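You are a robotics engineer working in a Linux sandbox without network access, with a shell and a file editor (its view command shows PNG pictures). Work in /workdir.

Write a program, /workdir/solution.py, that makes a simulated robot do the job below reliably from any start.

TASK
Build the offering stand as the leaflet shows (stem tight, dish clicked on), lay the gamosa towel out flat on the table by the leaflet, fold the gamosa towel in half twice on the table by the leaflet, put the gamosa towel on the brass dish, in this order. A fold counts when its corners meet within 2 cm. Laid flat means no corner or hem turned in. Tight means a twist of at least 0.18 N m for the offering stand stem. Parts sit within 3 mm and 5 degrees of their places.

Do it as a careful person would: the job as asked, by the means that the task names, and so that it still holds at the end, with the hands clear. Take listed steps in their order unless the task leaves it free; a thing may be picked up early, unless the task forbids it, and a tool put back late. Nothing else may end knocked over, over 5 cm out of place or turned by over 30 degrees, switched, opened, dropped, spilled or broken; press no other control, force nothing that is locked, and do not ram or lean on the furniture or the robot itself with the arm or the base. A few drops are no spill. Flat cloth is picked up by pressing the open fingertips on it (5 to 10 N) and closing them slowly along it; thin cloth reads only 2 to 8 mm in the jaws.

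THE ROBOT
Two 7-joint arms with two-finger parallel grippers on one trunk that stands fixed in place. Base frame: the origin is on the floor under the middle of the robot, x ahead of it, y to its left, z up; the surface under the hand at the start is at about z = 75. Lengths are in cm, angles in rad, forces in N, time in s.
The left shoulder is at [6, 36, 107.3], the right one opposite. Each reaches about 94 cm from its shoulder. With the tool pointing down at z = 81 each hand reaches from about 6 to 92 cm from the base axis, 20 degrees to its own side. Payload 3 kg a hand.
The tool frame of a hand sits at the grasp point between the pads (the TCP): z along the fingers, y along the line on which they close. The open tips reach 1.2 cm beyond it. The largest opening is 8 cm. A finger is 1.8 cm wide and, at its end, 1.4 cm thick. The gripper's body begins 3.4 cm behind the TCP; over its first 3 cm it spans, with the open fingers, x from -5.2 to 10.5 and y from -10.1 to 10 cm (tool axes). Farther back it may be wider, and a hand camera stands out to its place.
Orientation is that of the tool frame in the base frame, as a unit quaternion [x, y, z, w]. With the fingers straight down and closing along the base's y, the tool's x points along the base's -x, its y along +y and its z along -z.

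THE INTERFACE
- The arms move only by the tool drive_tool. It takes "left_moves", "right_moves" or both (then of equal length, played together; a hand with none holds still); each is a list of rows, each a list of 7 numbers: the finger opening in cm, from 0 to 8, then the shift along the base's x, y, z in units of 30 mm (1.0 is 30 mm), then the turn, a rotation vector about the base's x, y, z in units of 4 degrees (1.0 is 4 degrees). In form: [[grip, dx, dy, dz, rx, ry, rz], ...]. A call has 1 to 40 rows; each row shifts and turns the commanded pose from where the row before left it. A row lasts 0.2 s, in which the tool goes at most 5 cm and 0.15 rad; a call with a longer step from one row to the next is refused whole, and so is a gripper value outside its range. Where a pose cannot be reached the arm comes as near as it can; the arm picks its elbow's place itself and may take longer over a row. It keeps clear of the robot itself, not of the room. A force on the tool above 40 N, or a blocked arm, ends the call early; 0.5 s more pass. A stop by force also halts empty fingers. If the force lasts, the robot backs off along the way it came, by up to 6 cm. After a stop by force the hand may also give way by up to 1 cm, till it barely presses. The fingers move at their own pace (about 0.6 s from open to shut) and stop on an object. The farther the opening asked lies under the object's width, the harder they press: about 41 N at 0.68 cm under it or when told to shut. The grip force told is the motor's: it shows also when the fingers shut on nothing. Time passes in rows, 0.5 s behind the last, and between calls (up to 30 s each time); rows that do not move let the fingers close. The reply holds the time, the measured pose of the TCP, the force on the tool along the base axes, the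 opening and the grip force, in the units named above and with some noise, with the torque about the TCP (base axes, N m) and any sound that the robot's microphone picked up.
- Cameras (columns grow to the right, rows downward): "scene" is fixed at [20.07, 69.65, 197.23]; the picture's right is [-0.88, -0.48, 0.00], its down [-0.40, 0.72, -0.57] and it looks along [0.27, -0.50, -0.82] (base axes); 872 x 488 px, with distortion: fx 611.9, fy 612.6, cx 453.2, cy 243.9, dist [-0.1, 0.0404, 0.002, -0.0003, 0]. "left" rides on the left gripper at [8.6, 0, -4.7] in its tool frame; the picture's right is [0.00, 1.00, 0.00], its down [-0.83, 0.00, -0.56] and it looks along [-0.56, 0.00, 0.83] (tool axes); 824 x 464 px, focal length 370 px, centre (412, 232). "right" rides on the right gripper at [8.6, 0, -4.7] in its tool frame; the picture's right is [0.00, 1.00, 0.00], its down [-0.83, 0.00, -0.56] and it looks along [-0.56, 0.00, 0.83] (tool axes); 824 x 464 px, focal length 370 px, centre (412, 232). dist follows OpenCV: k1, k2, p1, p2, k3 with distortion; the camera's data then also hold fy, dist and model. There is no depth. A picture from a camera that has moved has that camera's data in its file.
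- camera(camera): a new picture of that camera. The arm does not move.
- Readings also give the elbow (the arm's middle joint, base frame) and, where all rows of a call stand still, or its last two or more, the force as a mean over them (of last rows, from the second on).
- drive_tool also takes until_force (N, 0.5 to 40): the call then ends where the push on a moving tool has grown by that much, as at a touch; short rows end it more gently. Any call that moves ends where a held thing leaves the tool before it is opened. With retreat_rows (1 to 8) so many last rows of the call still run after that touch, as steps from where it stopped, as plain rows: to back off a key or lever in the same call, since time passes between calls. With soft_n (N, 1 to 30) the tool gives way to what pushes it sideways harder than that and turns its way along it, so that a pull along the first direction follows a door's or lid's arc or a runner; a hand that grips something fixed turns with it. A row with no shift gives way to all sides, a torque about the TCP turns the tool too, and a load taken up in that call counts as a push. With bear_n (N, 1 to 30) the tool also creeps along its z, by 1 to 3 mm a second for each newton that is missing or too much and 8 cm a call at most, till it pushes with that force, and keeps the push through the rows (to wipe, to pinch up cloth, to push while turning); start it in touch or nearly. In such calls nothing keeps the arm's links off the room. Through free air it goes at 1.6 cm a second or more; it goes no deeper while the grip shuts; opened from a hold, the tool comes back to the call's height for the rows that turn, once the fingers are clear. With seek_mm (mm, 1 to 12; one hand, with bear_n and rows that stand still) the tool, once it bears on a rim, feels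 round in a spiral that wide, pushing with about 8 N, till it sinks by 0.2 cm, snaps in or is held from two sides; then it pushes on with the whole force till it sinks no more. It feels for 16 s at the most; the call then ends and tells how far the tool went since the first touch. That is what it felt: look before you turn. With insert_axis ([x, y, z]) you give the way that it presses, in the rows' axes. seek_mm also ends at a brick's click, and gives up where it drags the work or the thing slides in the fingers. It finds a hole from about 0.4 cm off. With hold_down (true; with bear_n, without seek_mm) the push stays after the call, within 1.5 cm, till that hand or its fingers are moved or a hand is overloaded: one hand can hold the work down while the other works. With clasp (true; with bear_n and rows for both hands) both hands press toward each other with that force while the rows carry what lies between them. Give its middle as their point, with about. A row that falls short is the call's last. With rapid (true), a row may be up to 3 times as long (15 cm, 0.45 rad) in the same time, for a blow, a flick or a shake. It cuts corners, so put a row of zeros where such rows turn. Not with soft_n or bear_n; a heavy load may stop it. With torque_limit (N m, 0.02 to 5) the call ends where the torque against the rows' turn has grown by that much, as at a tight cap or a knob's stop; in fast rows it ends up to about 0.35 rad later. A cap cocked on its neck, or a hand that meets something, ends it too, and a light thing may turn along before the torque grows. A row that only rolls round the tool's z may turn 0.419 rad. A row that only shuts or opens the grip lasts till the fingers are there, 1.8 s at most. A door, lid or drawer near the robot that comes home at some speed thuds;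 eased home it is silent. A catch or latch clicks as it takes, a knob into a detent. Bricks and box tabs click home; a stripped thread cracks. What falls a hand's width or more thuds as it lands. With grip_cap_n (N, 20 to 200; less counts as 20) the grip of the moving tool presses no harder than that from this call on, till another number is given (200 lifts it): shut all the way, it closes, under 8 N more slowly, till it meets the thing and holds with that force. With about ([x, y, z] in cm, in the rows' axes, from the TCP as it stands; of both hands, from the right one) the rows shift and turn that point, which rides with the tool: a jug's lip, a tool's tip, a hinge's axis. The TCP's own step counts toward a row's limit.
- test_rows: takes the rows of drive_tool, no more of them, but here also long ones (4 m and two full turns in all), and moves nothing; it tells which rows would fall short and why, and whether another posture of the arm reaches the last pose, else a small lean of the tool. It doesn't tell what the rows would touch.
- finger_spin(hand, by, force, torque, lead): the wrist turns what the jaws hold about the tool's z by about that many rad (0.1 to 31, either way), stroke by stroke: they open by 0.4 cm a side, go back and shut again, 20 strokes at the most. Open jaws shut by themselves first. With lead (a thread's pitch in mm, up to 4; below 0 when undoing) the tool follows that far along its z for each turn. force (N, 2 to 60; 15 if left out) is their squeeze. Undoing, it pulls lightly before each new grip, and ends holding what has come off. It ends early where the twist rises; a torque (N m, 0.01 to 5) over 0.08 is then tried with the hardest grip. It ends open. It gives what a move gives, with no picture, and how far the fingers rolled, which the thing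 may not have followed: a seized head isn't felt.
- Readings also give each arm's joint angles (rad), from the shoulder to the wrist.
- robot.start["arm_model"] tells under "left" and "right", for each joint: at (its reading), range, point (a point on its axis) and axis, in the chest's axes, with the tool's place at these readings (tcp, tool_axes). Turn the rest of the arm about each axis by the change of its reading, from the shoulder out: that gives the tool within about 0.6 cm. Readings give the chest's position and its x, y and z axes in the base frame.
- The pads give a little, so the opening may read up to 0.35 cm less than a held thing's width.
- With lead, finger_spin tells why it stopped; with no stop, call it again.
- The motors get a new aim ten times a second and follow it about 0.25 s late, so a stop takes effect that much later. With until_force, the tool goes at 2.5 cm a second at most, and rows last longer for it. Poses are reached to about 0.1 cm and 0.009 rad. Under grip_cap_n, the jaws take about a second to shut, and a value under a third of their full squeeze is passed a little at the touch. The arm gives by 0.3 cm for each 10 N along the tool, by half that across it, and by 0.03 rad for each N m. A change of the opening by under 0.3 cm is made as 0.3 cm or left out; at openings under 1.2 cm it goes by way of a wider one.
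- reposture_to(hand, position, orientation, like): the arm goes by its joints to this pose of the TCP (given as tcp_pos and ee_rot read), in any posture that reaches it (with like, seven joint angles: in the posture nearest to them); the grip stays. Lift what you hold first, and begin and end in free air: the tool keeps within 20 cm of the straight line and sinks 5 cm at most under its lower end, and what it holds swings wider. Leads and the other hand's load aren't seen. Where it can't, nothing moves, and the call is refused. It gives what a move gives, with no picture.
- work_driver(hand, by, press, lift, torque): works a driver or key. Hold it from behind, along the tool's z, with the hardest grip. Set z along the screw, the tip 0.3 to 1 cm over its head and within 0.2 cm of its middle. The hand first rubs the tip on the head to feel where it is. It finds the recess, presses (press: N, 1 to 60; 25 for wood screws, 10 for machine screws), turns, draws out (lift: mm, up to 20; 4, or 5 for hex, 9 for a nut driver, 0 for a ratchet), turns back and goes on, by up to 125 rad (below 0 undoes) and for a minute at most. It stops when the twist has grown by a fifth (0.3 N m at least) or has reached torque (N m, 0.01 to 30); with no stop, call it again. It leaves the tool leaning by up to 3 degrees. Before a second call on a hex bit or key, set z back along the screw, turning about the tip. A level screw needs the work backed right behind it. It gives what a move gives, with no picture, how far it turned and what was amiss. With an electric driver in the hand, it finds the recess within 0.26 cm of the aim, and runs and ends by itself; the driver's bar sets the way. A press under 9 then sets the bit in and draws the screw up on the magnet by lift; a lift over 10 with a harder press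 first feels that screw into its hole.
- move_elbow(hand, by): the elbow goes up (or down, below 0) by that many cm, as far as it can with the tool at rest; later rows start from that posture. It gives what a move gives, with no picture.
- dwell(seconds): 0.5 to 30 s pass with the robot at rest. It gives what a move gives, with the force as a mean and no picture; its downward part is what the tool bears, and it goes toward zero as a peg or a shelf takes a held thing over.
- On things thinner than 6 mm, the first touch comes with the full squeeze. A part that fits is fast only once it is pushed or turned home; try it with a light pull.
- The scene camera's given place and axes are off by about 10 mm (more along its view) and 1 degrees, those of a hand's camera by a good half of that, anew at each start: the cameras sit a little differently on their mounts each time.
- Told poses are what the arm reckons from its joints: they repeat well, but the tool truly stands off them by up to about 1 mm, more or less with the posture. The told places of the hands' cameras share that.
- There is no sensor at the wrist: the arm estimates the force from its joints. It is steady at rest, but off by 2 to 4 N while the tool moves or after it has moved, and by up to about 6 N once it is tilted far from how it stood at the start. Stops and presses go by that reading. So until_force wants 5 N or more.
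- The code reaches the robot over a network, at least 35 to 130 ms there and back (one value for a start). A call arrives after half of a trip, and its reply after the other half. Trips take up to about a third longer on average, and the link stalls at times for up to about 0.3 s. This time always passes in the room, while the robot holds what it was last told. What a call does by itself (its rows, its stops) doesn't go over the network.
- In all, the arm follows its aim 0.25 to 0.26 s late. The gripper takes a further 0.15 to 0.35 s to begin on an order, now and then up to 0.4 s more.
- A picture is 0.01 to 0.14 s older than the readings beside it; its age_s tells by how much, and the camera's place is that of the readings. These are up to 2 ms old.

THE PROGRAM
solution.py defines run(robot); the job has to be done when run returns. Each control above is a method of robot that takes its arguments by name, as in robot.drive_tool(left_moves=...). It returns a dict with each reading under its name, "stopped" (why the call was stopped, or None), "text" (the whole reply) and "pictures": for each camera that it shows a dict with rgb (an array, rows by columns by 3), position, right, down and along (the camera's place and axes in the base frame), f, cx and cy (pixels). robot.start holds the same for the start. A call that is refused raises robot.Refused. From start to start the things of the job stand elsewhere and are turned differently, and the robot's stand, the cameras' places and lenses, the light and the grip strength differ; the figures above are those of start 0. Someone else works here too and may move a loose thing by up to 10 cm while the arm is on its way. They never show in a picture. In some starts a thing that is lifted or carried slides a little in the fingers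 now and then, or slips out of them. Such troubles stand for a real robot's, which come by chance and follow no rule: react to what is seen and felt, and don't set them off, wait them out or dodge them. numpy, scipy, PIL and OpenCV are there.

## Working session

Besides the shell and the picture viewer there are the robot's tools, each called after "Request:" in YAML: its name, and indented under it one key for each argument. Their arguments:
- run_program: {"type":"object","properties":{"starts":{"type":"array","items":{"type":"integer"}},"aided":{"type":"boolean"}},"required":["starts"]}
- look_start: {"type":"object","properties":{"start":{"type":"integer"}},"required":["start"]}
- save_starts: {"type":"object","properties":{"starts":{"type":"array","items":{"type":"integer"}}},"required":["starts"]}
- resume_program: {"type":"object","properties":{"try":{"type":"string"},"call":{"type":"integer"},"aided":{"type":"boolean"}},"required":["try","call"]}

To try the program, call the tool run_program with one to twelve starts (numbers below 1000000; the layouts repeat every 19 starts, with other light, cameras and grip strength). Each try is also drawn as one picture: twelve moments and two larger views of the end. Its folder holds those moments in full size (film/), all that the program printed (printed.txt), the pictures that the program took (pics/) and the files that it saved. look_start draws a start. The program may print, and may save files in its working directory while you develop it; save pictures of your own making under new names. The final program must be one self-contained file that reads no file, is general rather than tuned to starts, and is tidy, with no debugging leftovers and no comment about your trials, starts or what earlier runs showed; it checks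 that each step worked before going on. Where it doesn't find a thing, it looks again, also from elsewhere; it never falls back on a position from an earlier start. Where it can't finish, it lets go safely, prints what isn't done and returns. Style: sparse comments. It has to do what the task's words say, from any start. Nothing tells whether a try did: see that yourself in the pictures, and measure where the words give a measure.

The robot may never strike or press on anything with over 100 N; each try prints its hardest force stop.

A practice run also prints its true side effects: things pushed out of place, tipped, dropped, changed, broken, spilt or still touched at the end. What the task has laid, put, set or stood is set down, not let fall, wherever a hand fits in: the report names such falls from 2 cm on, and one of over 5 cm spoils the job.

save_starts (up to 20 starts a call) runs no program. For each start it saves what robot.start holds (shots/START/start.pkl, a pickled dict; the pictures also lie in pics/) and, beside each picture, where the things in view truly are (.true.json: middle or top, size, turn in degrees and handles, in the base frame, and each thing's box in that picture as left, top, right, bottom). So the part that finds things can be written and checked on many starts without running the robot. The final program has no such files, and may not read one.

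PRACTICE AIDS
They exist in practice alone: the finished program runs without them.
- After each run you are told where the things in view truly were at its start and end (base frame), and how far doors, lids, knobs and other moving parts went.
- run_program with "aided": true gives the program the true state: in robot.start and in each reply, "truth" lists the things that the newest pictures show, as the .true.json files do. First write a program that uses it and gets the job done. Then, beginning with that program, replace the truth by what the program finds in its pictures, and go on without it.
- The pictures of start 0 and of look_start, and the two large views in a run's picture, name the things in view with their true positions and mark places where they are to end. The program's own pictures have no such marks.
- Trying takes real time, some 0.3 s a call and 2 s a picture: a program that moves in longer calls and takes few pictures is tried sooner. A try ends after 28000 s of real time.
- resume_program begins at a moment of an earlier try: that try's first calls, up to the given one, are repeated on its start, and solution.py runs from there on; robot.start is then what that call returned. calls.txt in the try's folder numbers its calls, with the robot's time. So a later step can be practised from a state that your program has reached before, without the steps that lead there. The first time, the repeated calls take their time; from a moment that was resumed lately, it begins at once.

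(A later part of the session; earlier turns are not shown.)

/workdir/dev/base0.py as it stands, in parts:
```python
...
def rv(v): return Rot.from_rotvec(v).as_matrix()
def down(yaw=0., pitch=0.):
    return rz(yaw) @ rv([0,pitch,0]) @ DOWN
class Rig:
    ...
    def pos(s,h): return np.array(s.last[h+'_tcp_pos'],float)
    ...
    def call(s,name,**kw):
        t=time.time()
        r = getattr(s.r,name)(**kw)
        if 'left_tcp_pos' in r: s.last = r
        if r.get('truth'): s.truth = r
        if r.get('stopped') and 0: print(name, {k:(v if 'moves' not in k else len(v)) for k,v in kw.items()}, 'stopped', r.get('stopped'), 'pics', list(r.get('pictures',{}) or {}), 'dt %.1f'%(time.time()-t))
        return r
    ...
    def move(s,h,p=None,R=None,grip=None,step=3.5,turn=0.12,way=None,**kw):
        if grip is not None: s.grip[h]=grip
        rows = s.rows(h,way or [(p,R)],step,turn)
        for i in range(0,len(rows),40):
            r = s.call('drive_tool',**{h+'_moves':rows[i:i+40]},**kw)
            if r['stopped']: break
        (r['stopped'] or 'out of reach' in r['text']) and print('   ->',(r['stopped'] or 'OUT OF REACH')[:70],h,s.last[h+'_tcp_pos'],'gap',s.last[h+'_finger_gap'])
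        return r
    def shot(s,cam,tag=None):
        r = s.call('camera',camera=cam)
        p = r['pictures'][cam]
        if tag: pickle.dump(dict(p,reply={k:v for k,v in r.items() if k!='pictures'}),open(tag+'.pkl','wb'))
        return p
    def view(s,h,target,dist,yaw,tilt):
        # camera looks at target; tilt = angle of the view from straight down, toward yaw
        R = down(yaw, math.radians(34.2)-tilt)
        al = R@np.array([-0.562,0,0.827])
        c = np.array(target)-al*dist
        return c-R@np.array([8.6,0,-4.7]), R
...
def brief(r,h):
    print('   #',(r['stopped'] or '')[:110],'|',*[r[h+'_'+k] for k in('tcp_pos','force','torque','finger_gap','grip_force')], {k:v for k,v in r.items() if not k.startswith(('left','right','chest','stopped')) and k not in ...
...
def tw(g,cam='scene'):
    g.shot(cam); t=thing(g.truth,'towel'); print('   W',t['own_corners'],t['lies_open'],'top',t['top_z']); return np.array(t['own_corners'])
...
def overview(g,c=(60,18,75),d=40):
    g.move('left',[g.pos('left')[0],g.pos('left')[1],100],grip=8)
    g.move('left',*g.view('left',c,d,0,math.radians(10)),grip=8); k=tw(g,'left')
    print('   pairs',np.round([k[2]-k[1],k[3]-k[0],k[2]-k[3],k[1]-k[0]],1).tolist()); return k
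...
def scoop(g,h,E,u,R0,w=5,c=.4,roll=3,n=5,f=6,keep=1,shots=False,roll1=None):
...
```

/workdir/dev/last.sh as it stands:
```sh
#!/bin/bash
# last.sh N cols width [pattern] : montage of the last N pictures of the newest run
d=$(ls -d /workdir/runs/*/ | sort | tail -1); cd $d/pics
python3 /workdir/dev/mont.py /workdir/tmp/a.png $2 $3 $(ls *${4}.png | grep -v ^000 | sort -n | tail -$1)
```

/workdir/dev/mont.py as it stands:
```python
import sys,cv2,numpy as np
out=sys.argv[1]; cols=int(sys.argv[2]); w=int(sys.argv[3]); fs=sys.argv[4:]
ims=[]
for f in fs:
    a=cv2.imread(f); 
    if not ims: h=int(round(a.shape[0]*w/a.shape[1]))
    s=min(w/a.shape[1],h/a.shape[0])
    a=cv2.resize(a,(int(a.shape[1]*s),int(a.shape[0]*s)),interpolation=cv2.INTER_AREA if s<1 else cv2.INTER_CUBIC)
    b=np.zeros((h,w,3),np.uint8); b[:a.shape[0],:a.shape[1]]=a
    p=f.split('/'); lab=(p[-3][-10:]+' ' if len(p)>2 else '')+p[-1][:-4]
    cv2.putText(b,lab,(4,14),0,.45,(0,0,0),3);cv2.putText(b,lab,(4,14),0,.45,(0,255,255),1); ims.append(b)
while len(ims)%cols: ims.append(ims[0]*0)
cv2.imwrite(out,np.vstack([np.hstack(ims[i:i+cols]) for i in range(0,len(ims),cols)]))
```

View /workdir/tmp/a.png

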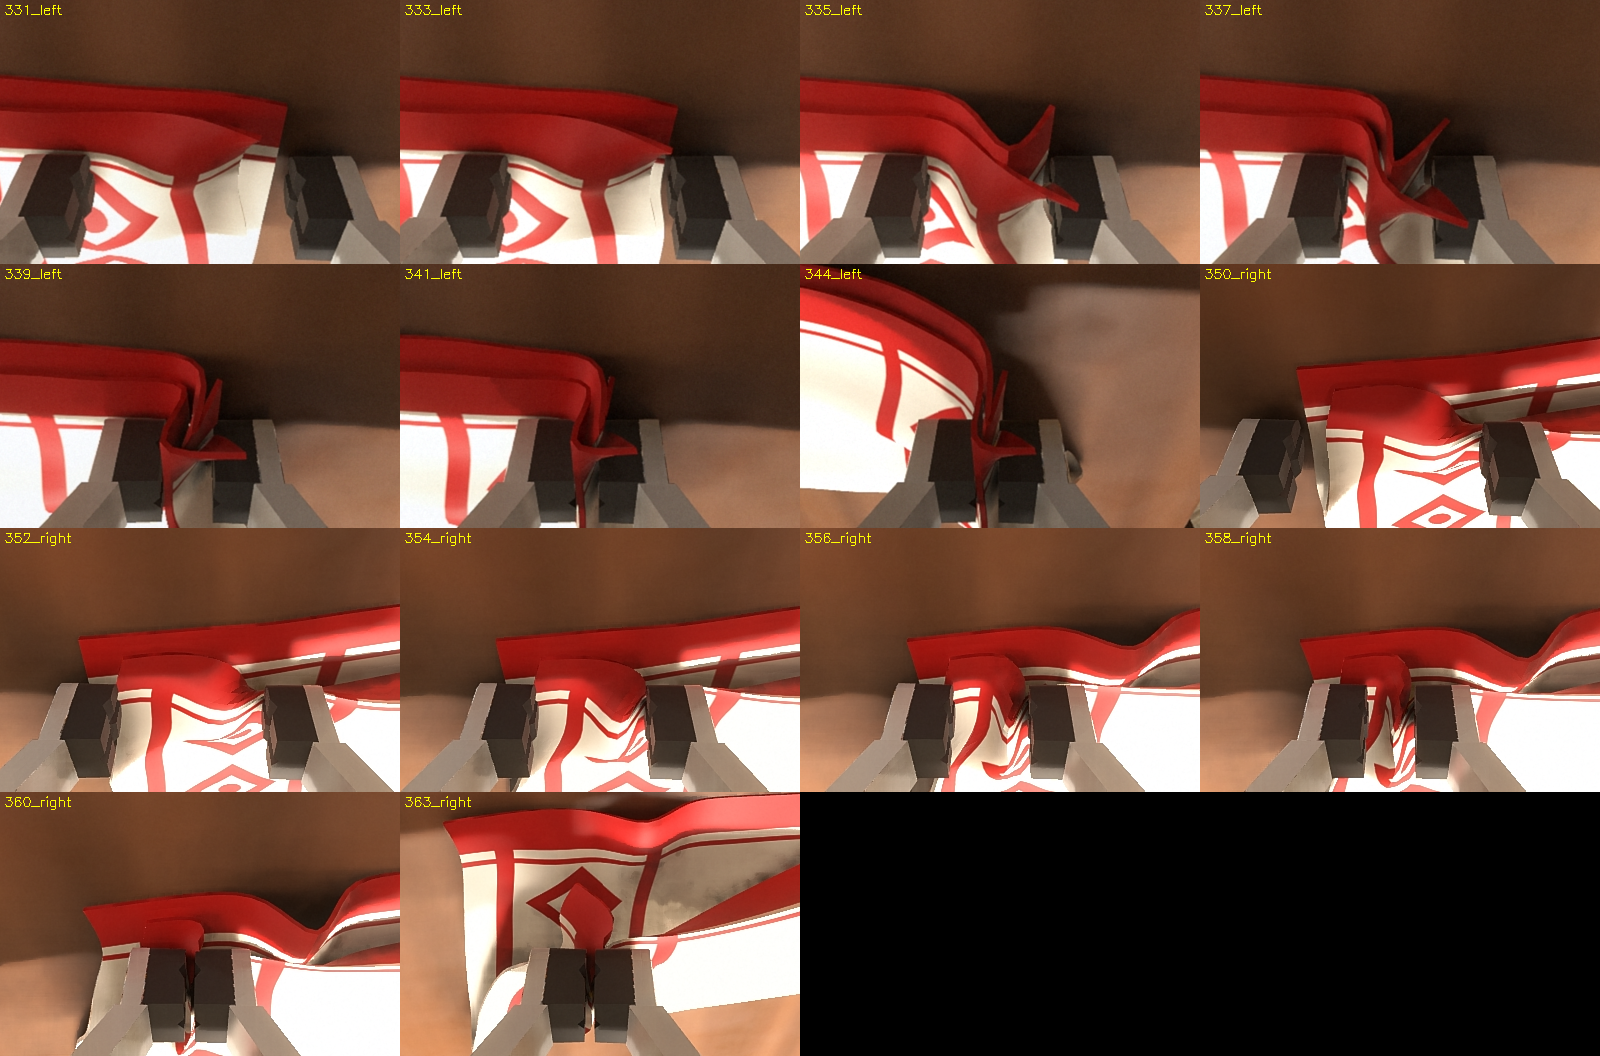

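```bash
cd /workdir/dev
cat >> base0.py <<'EOF'
def unscoop(g,h,u,w=5,n=4,f=4):
    u=np.array([*u,0.]); p=g.pos(h); g.move(h,[p[0],p[1],75],step=.4,until_force=5)
    prev=0.4
    for s in np.linspace(0,w,n+1)[1:]:
        d=u*(prev-s)/2/3; prev=s
        r=g.call('drive_tool',**{h+'_moves':[[float(x) for x in (s,*(d/2),0,0,0)]]*2+[[float(s),0,0,0,0,0,0]]},bear_n=f)
    g.grip[h]=w; brief(r,h)
EOF
cat > e24.py <<'EOF'
def run(robot):
    g = Rig(robot); g.truth=robot.start
    rad=math.radians; h='left'
    g.move('right',*g.view('right',[57,12,80],48,rad(70),rad(45)),grip=8)
    k=tw(g,'left'); E=k[1,:2]+[5.8,0]
    scoop(g,h,E,(0,-1),down(0)); R=down(0); X=E[0]
    g.move(h,g.pos(h)+[0,0,4],step=1); tw(g,h)
    g.move(h,way=[([X,27,93],R),([X,22,108],R),([X,28,117],R)],step=2); g.call('dwell',seconds=1); tw(g); g.shot('right')
    g.move(h,way=[([X,36,114],R),([X,24,107],R)],step=2); tw(g); g.shot('right')
    g.move(h,way=[([X,8,93],R)],step=2); k=tw(g); g.shot('right')
    c=(k[0,:2]+k[3,:2])/2; X=c[0]+5.8
    g.move(h,way=[([X,c[1]-17,89],R),([X,c[1]-10,83],R)],step=1.5); k=tw(g,h);  g.shot('right')
    c=(k[0,:2]+k[3,:2])/2
    g.move(h,[c[0]+5.8,c[1]-4.5,78],step=1.5); tw(g,h)
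    unscoop(g,h,(0,-1)); tw(g,h)
    g.move(h,g.pos(h)+[0,0,10]); g.move('right',[45,-25,110],down(0))
    overview(g,(57,20,75),30)
EOF
cat base0.py e24.py > ../solution.py
```

```text
(no output)
```

Request:
resume_program:
  try: "025_start2"
  call: 267
  aided: true

```text
start 2: the program ran to its end; ended at 442 s after 38 calls; force stops 0; side effects: none; picture: runs/031_start2/film.png
truly, at the start (base frame, cm): offering stand foot middle [65.0, -30.5, 80.3], turned -90.0 degrees; petal ring middle [48.4, -17.5, 75.6], turned 8.0 degrees; silver collar middle [50.0, -28.1, 76.0], turned 5.0 degrees; offering stand stem middle [49.0, -37.4, 77.4], turned -170.0 degrees; brass dish middle [64.0, -4.0, 76.7], turned -90.0 degrees; gamosa towel middle [57.5, 26.8, 76.9], its own corners [[51.3, 30.7, 76.1], [51.1, 17.8, 78.3], [60.0, 12.0, 76.1], [63.4, 31.8, 75.1]], 28% lying open; table by the leaflet top [64.5, 0.0, 75.0], turned -90.0 degrees; brass dish top [64.0, -4.0, 76.5], turned -90.0 degrees; offering stand leaflet middle [90.0, 0.0, 88.3], turned -90.0 degrees
truly, at the end (base frame, cm): offering stand foot middle [65.3, -31.2, 80.3], turned -93.0 degrees; petal ring middle [65.3, -31.3, 82.0], turned -1.0 degrees; silver collar middle [65.3, -31.2, 83.6], turned 1.0 degrees; brass dish middle [65.3, -31.2, 91.8], turned -87.0 degrees; gamosa towel middle [57.9, 27.6, 75.5], its own corners [[51.7, 39.3, 75.1], [53.0, 36.1, 76.7], [53.0, 35.1, 77.8], [52.2, 36.4, 75.1]], 28% lying open; table by the leaflet top [64.5, 0.0, 75.0], turned -90.0 degrees; brass dish top [65.3, -31.2, 91.5], turned -87.0 degrees; offering stand leaflet middle [90.0, 0.0, 88.3], turned -90.0 degrees
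   W [[49.3, -4.7, 75.5], [50.8, 36.9, 75.1], [50.9, 36.3, 76.1], [50.9, -4.4, 75.3]] 0.52 top 76.9
   -> stopped in row 6 (left hand): the force on the tool changed by as much left [56.65, 34.79, 76.4] gap 5.0
   #  | [56.67, 32.3, 76.38] [-2.7, 1.5, 5.6] [0.06, -0.11, -0.04] 0.48 42.2 {'clock': 408.9}
   W [[49.3, -4.7, 75.4], [51.9, 34.8, 79.6], [52.4, 34.1, 82.6], [50.9, -4.4, 75.3]] 0.48 top 82.6
   W [[51.5, 27.0, 77.1], [51.9, 30.5, 116.7], [51.0, 29.4, 118.1], [51.9, 26.6, 77.6]] 0.05 top 118.1
   W [[51.2, 34.5, 75.1], [51.9, 26.5, 106.8], [50.9, 25.2, 108.1], [53.3, 32.7, 75.1]] 0.17 top 108.1
   W [[53.2, 36.5, 75.1], [52.2, 10.6, 93.3], [51.1, 9.5, 94.3], [52.3, 32.6, 75.1]] 0.34 top 94.3
   W [[53.2, 36.5, 75.1], [54.1, 27.1, 83.1], [53.2, 26.1, 84.4], [52.3, 32.6, 75.1]] 0.27 top 84.4
   W [[52.8, 36.8, 75.1], [54.0, 32.8, 77.8], [53.2, 31.7, 79.6], [52.2, 32.8, 75.1]] 0.27 top 79.6
   -> stopped in row 6 (left hand): the force on the tool changed by as much left [58.53, 30.12, 76.57] gap 0.48
   #  | [58.56, 32.26, 76.58] [-2.7, -2.0, 4.0] [0.12, -0.28, 0.03] 5.0 0.0 {'clock': 434.9}
   W [[52.3, 39.4, 75.1], [54.3, 35.6, 76.8], [53.9, 32.3, 79.3], [52.5, 36.4, 75.1]] 0.27 top 79.3
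   W [[51.7, 39.3, 75.1], [53.0, 36.1, 76.7], [53.0, 35.1, 77.8], [52.2, 36.4, 75.1]] 0.28 top 77.8
   pairs [[0.0, -1.0, 1.1], [0.5, -2.9, 0.0], [0.8, -1.3, 2.7], [1.3, -3.2, 1.6]]
```

```bash
cd /workdir; bash dev/last.sh 12 4 412
```

```text
(no output)
```

View /workdir/tmp/a.png

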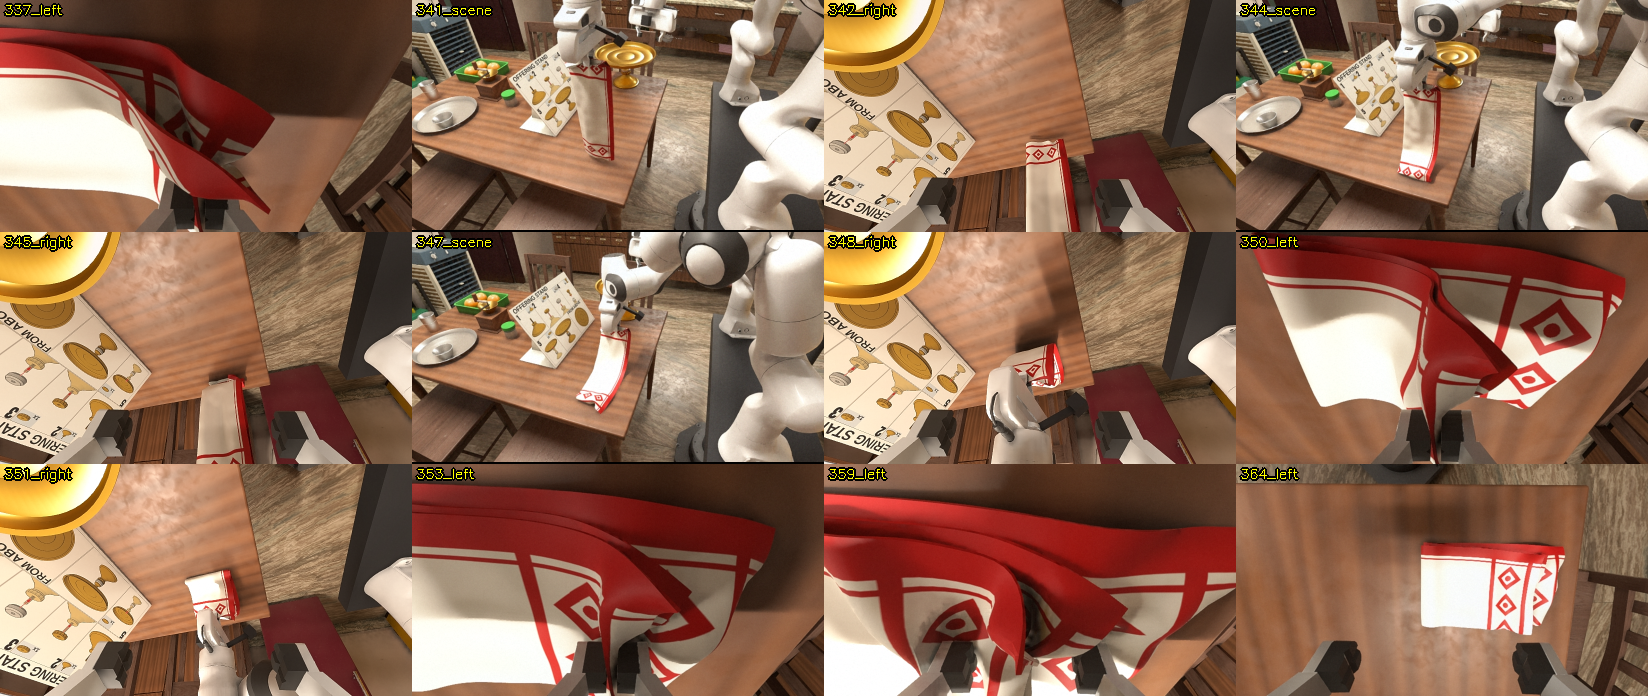

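```bash
cd /workdir/dev
cat >> base0.py <<'EOF'
def letgo(g,h,u,R0,w=5,roll=-8,n=3,pin=True):
    u=np.array([*u,0.]); R=rv(np.cross(u,[0,0,1])*math.radians(roll))@R0
    p=g.pos(h); g.move(h,p,R)
    if pin: g.move(h,[p[0],p[1],p[2]-3],step=.3,until_force=5); g.move(h,g.pos(h)+[0,0,.08])
    prev=0.4; rows=[]
    for s in np.linspace(0,w,n+1)[1:]:
        d=u*(prev-s)/2/3+np.array([0,0,(s-prev)/2*math.sin(math.radians(-roll))/3]); prev=s
        rows+=[[float(x) for x in (s,*(d/2),0,0,0)]]*2+[[float(s),0,0,0,0,0,0]]
    r=g.call('drive_tool',**{h+'_moves':rows}); g.grip[h]=w; brief(r,h)
EOF
cat > e24.py <<'EOF'
def run(robot):
    g = Rig(robot); g.truth=robot.start
    rad=math.radians; h='left'
    g.move('right',*g.view('right',[57,12,80],48,rad(70),rad(45)),grip=8)
    k=tw(g,'left'); E=k[1,:2]+[5.8,0]
    scoop(g,h,E,(0,-1),down(0),w=4.4); R=down(0); X=E[0]
    g.move(h,g.pos(h)+[0,0,4],step=1); tw(g,h)
    g.move(h,way=[([X,27,93],R),([X,22,108],R),([X,22,118.5],R),([X,40,118.5],R)],step=2); g.call('dwell',seconds=2); tw(g)
    g.move(h,way=[([X,26,111],R)],step=2); tw(g); g.shot('right')
    g.move(h,way=[([X,8,93],R)],step=2); k=tw(g); g.shot('right')
    c=(k[0,:2]+k[3,:2])/2; X=c[0]+5.8
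    g.move(h,way=[([X,c[1]-17,89],R),([X,c[1]-10,83],R)],step=1.5); k=tw(g,h)
    c=(k[0,:2]+k[3,:2])/2
    g.move(h,[c[0]+5.8,c[1]-3.8,78],step=1.5); tw(g,h)
    letgo(g,h,(0,-1),R); tw(g,h)
    g.move(h,g.pos(h)+[0,0,10]); tw(g,h); g.move('right',[45,-25,110],down(0))
    overview(g,(57,20,75),30)
EOF
cat base0.py e24.py > ../solution.py
```

```text
(no output)
```

Request:
resume_program:
  try: "025_start2"
  call: 267
  aided: true

```text
start 2: the program ran to its end; ended at 447 s after 36 calls; force stops 0; side effects: none; picture: runs/032_start2/film.png
truly, at the start (base frame, cm): offering stand foot middle [65.0, -30.5, 80.3], turned -90.0 degrees; petal ring middle [48.4, -17.5, 75.6], turned 8.0 degrees; silver collar middle [50.0, -28.1, 76.0], turned 5.0 degrees; offering stand stem middle [49.0, -37.4, 77.4], turned -170.0 degrees; brass dish middle [64.0, -4.0, 76.7], turned -90.0 degrees; gamosa towel middle [57.5, 26.8, 76.9], its own corners [[51.3, 30.7, 76.1], [51.1, 17.8, 78.3], [60.0, 12.0, 76.1], [63.4, 31.8, 75.1]], 28% lying open; table by the leaflet top [64.5, 0.0, 75.0], turned -90.0 degrees; brass dish top [64.0, -4.0, 76.5], turned -90.0 degrees; offering stand leaflet middle [90.0, 0.0, 88.3], turned -90.0 degrees
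truly, at the end (base frame, cm): offering stand foot middle [65.3, -31.2, 80.3], turned -93.0 degrees; petal ring middle [65.3, -31.3, 82.0], turned -1.0 degrees; silver collar middle [65.3, -31.2, 83.6], turned 1.0 degrees; brass dish middle [65.3, -31.2, 91.8], turned -87.0 degrees; gamosa towel middle [60.0, 23.2, 75.7], its own corners [[54.3, 35.3, 75.1], [55.0, 32.0, 75.5], [53.9, 31.1, 77.5], [53.5, 32.6, 75.1]], 27% lying open; table by the leaflet top [64.5, 0.0, 75.0], turned -90.0 degrees; brass dish top [65.3, -31.2, 91.5], turned -87.0 degrees; offering stand leaflet middle [90.0, 0.0, 88.3], turned -90.0 degrees
   W [[49.3, -4.7, 75.5], [50.8, 36.9, 75.1], [50.9, 36.3, 76.1], [50.9, -4.4, 75.3]] 0.52 top 76.9
   -> stopped in row 7 (left hand): the force on the tool changed by as much left [56.54, 35.13, 76.39] gap 4.4
   #  | [56.67, 32.99, 76.37] [-2.3, 1.1, 5.6] [-0.1, -0.24, -0.02] 0.44 41.7 {'clock': 411.4}
   W [[49.2, -4.5, 75.5], [52.8, 36.0, 77.4], [52.2, 31.0, 83.1], [50.8, -4.2, 75.3]] 0.49 top 83.1
   W [[53.4, 39.9, 78.4], [53.4, 43.9, 116.4], [54.7, 36.1, 119.7], [54.0, 39.7, 78.9]] 0.06 top 119.9
   W [[53.5, 33.1, 75.1], [53.3, 29.9, 108.9], [54.8, 22.1, 112.2], [54.5, 30.9, 75.1]] 0.11 top 112.4
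   W [[54.5, 32.9, 75.1], [53.3, 11.8, 91.0], [56.1, 4.4, 93.6], [54.1, 31.2, 75.1]] 0.29 top 94.3
   W [[54.5, 32.9, 75.1], [56.7, 25.9, 80.9], [56.6, 18.8, 84.9], [54.1, 31.2, 75.1]] 0.26 top 84.9
   W [[54.0, 34.2, 75.1], [56.0, 30.8, 75.4], [56.1, 25.7, 80.6], [53.6, 32.2, 75.1]] 0.27 top 80.6
   -> stopped in row 7 (left hand): the force on the tool changed by as much left [60.2, 28.24, 76.82] gap 0.41
   #  | [60.12, 30.55, 77.17] [-2.4, -0.3, 1.0] [0.1, -0.24, -0.08] 5.03 0.1 {'clock': 439.9}
   W [[54.4, 35.3, 75.1], [55.0, 32.0, 75.5], [54.4, 30.1, 78.7], [53.5, 32.6, 75.1]] 0.27 top 78.7
   W [[54.3, 35.3, 75.1], [55.0, 32.0, 75.5], [53.9, 31.1, 77.5], [53.5, 32.6, 75.1]] 0.27 top 78.4
   W [[54.3, 35.3, 75.1], [55.0, 32.0, 75.5], [53.9, 31.1, 77.5], [53.5, 32.6, 75.1]] 0.27 top 78.4
   pairs [[-1.1, -0.9, 2.0], [-0.8, -2.7, 0.0], [0.4, -1.5, 2.4], [0.7, -3.3, 0.4]]
```

```bash
cd /workdir; bash dev/last.sh 11 4 412; tail -1 runs/032_start2/calls.txt
```

```text
303 446.8 s camera
```

View /workdir/tmp/a.png

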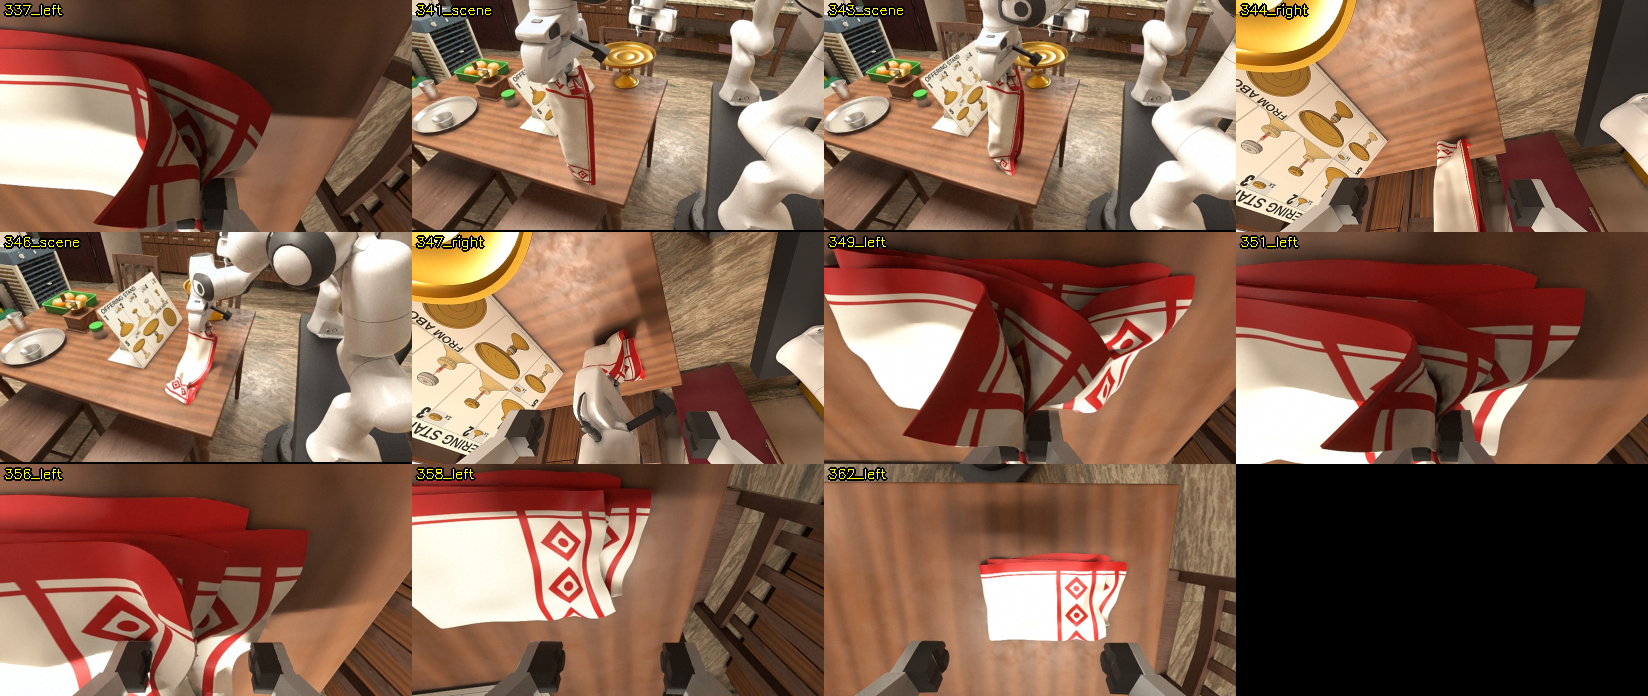

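```bash
cd /workdir/dev
cat > e25.py <<'EOF'
def run(robot):
    g = Rig(robot); g.truth=robot.start
    rad=math.radians; h='left'
    g.move('right',[45,-30,110],down(0),grip=8)
    k=tw(g,'left'); E=k[1,:2]+[5.8,0]
    scoop(g,h,E,(0,-1),down(0),w=3.6,n=4); R=down(0); X=E[0]
    g.move(h,g.pos(h)+[0,0,2],step=1); k=tw(g,h)
    a=g.pos(h)[:2]; c=(k[0,:2]+k[3,:2])/2; b=c+[5.8,3.4]
    def pose(t):
        s=(1-math.cos(t*math.pi))/2
        return [*(a+(b-a)*s),78.3+13*math.sin(t*math.pi)], R
    for ts in ((.1,.2,.3,.4,.5),(.6,.7,.8),(.9,1)):
        g.move(h,way=[pose(t) for t in ts],step=1.5); tw(g,h); g.shot('scene')
    g.move(h,[*b,77.1],step=.5); brief(g.last,h); tw(g,h)
    for s,d in ((2,-.8),(4,-1),(7,-1.5)):
        g.move(h,g.pos(h)+[0,d,0],grip=s,step=.5)
    tw(g,h)
    g.move(h,g.pos(h)+[0,-1.5,0],step=.5); tw(g,h)
    g.move(h,g.pos(h)+[0,0,10]); tw(g,h)
    overview(g,(57,10,75),30)
EOF
cat base0.py e25.py > ../solution.py
```

```text
(no output)
```

Request:
resume_program:
  try: "025_start2"
  call: 267
  aided: true

```text
start 2: the program ran to its end; ended at 431 s after 33 calls; force stops 0; side effects: none; picture: runs/033_start2/film.png
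truly, at the start (base frame, cm): offering stand foot middle [65.0, -30.5, 80.3], turned -90.0 degrees; petal ring middle [48.4, -17.5, 75.6], turned 8.0 degrees; silver collar middle [50.0, -28.1, 76.0], turned 5.0 degrees; offering stand stem middle [49.0, -37.4, 77.4], turned -170.0 degrees; brass dish middle [64.0, -4.0, 76.7], turned -90.0 degrees; gamosa towel middle [57.5, 26.8, 76.9], its own corners [[51.3, 30.7, 76.1], [51.1, 17.8, 78.3], [60.0, 12.0, 76.1], [63.4, 31.8, 75.1]], 28% lying open; table by the leaflet top [64.5, 0.0, 75.0], turned -90.0 degrees; brass dish top [64.0, -4.0, 76.5], turned -90.0 degrees; offering stand leaflet middle [90.0, 0.0, 88.3], turned -90.0 degrees
truly, at the end (base frame, cm): offering stand foot middle [65.3, -31.2, 80.3], turned -93.0 degrees; petal ring middle [65.3, -31.3, 82.0], turned -1.0 degrees; brass dish middle [65.3, -31.2, 91.8], turned -87.0 degrees; gamosa towel middle [56.2, 5.7, 75.8], its own corners [[49.3, -3.7, 75.1], [50.6, -3.1, 76.2], [50.2, -4.8, 75.6], [50.0, -2.7, 75.3]], 26% lying open; table by the leaflet top [64.5, 0.0, 75.0], turned -90.0 degrees; brass dish top [65.3, -31.2, 91.5], turned -87.0 degrees; offering stand leaflet middle [90.0, 0.0, 88.3], turned -90.0 degrees
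   W [[49.3, -4.7, 75.5], [50.8, 36.9, 75.1], [50.9, 36.3, 76.1], [50.9, -4.4, 75.3]] 0.52 top 76.9
   -> stopped in row 6 (left hand): the force on the tool changed by as much left [56.61, 35.44, 76.35] gap 3.66
   #  | [56.68, 33.67, 76.43] [-0.7, 1.5, 7.8] [0.03, -0.04, 0.09] 0.26 41.8 {'clock': 409.3}
   W [[49.3, -4.0, 75.5], [51.3, 35.7, 78.2], [51.2, 33.4, 80.0], [50.9, -3.7, 75.3]] 0.49 top 80.0
   W [[49.3, -4.0, 75.4], [50.5, 15.8, 90.9], [51.4, 13.1, 92.0], [50.5, -3.3, 75.3]] 0.32 top 92.2
   W [[49.3, -4.0, 75.4], [50.6, 1.5, 85.2], [50.7, 0.2, 86.3], [50.5, -3.3, 75.3]] 0.26 top 86.8
   W [[49.2, -4.0, 75.1], [52.7, -2.2, 77.8], [51.5, -4.4, 79.2], [50.3, -3.3, 75.3]] 0.25 top 79.5
   #  | [55.93, -0.55, 77.1] [-1.9, -1.2, -0.7] [0.14, -0.14, 0.0] 0.26 42.0 {'clock': 421.0}
   W [[49.4, -3.7, 75.1], [53.0, -2.0, 76.9], [52.4, -4.3, 78.7], [50.4, -2.8, 75.3]] 0.25 top 78.7
   W [[49.3, -3.7, 75.1], [50.7, -3.1, 76.2], [50.2, -4.8, 75.6], [50.0, -2.7, 75.3]] 0.26 top 78.6
   W [[49.3, -3.7, 75.1], [50.6, -3.1, 76.2], [50.2, -4.8, 75.6], [50.1, -2.7, 75.3]] 0.26 top 78.6
   W [[49.3, -3.7, 75.1], [50.6, -3.1, 76.2], [50.2, -4.8, 75.6], [50.0, -2.7, 75.3]] 0.26 top 78.6
   W [[49.3, -3.7, 75.1], [50.6, -3.1, 76.2], [50.2, -4.8, 75.6], [50.0, -2.7, 75.3]] 0.26 top 78.6
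   pairs [[-0.4, -1.7, -0.6], [0.7, 1.0, 0.2], [0.2, -2.1, 0.3], [1.3, 0.6, 1.1]]
```

```bash
cd /workdir; bash dev/last.sh 12 4 412; tail -1 runs/033_start2/calls.txt
```

```text
300 431.0 s camera
```

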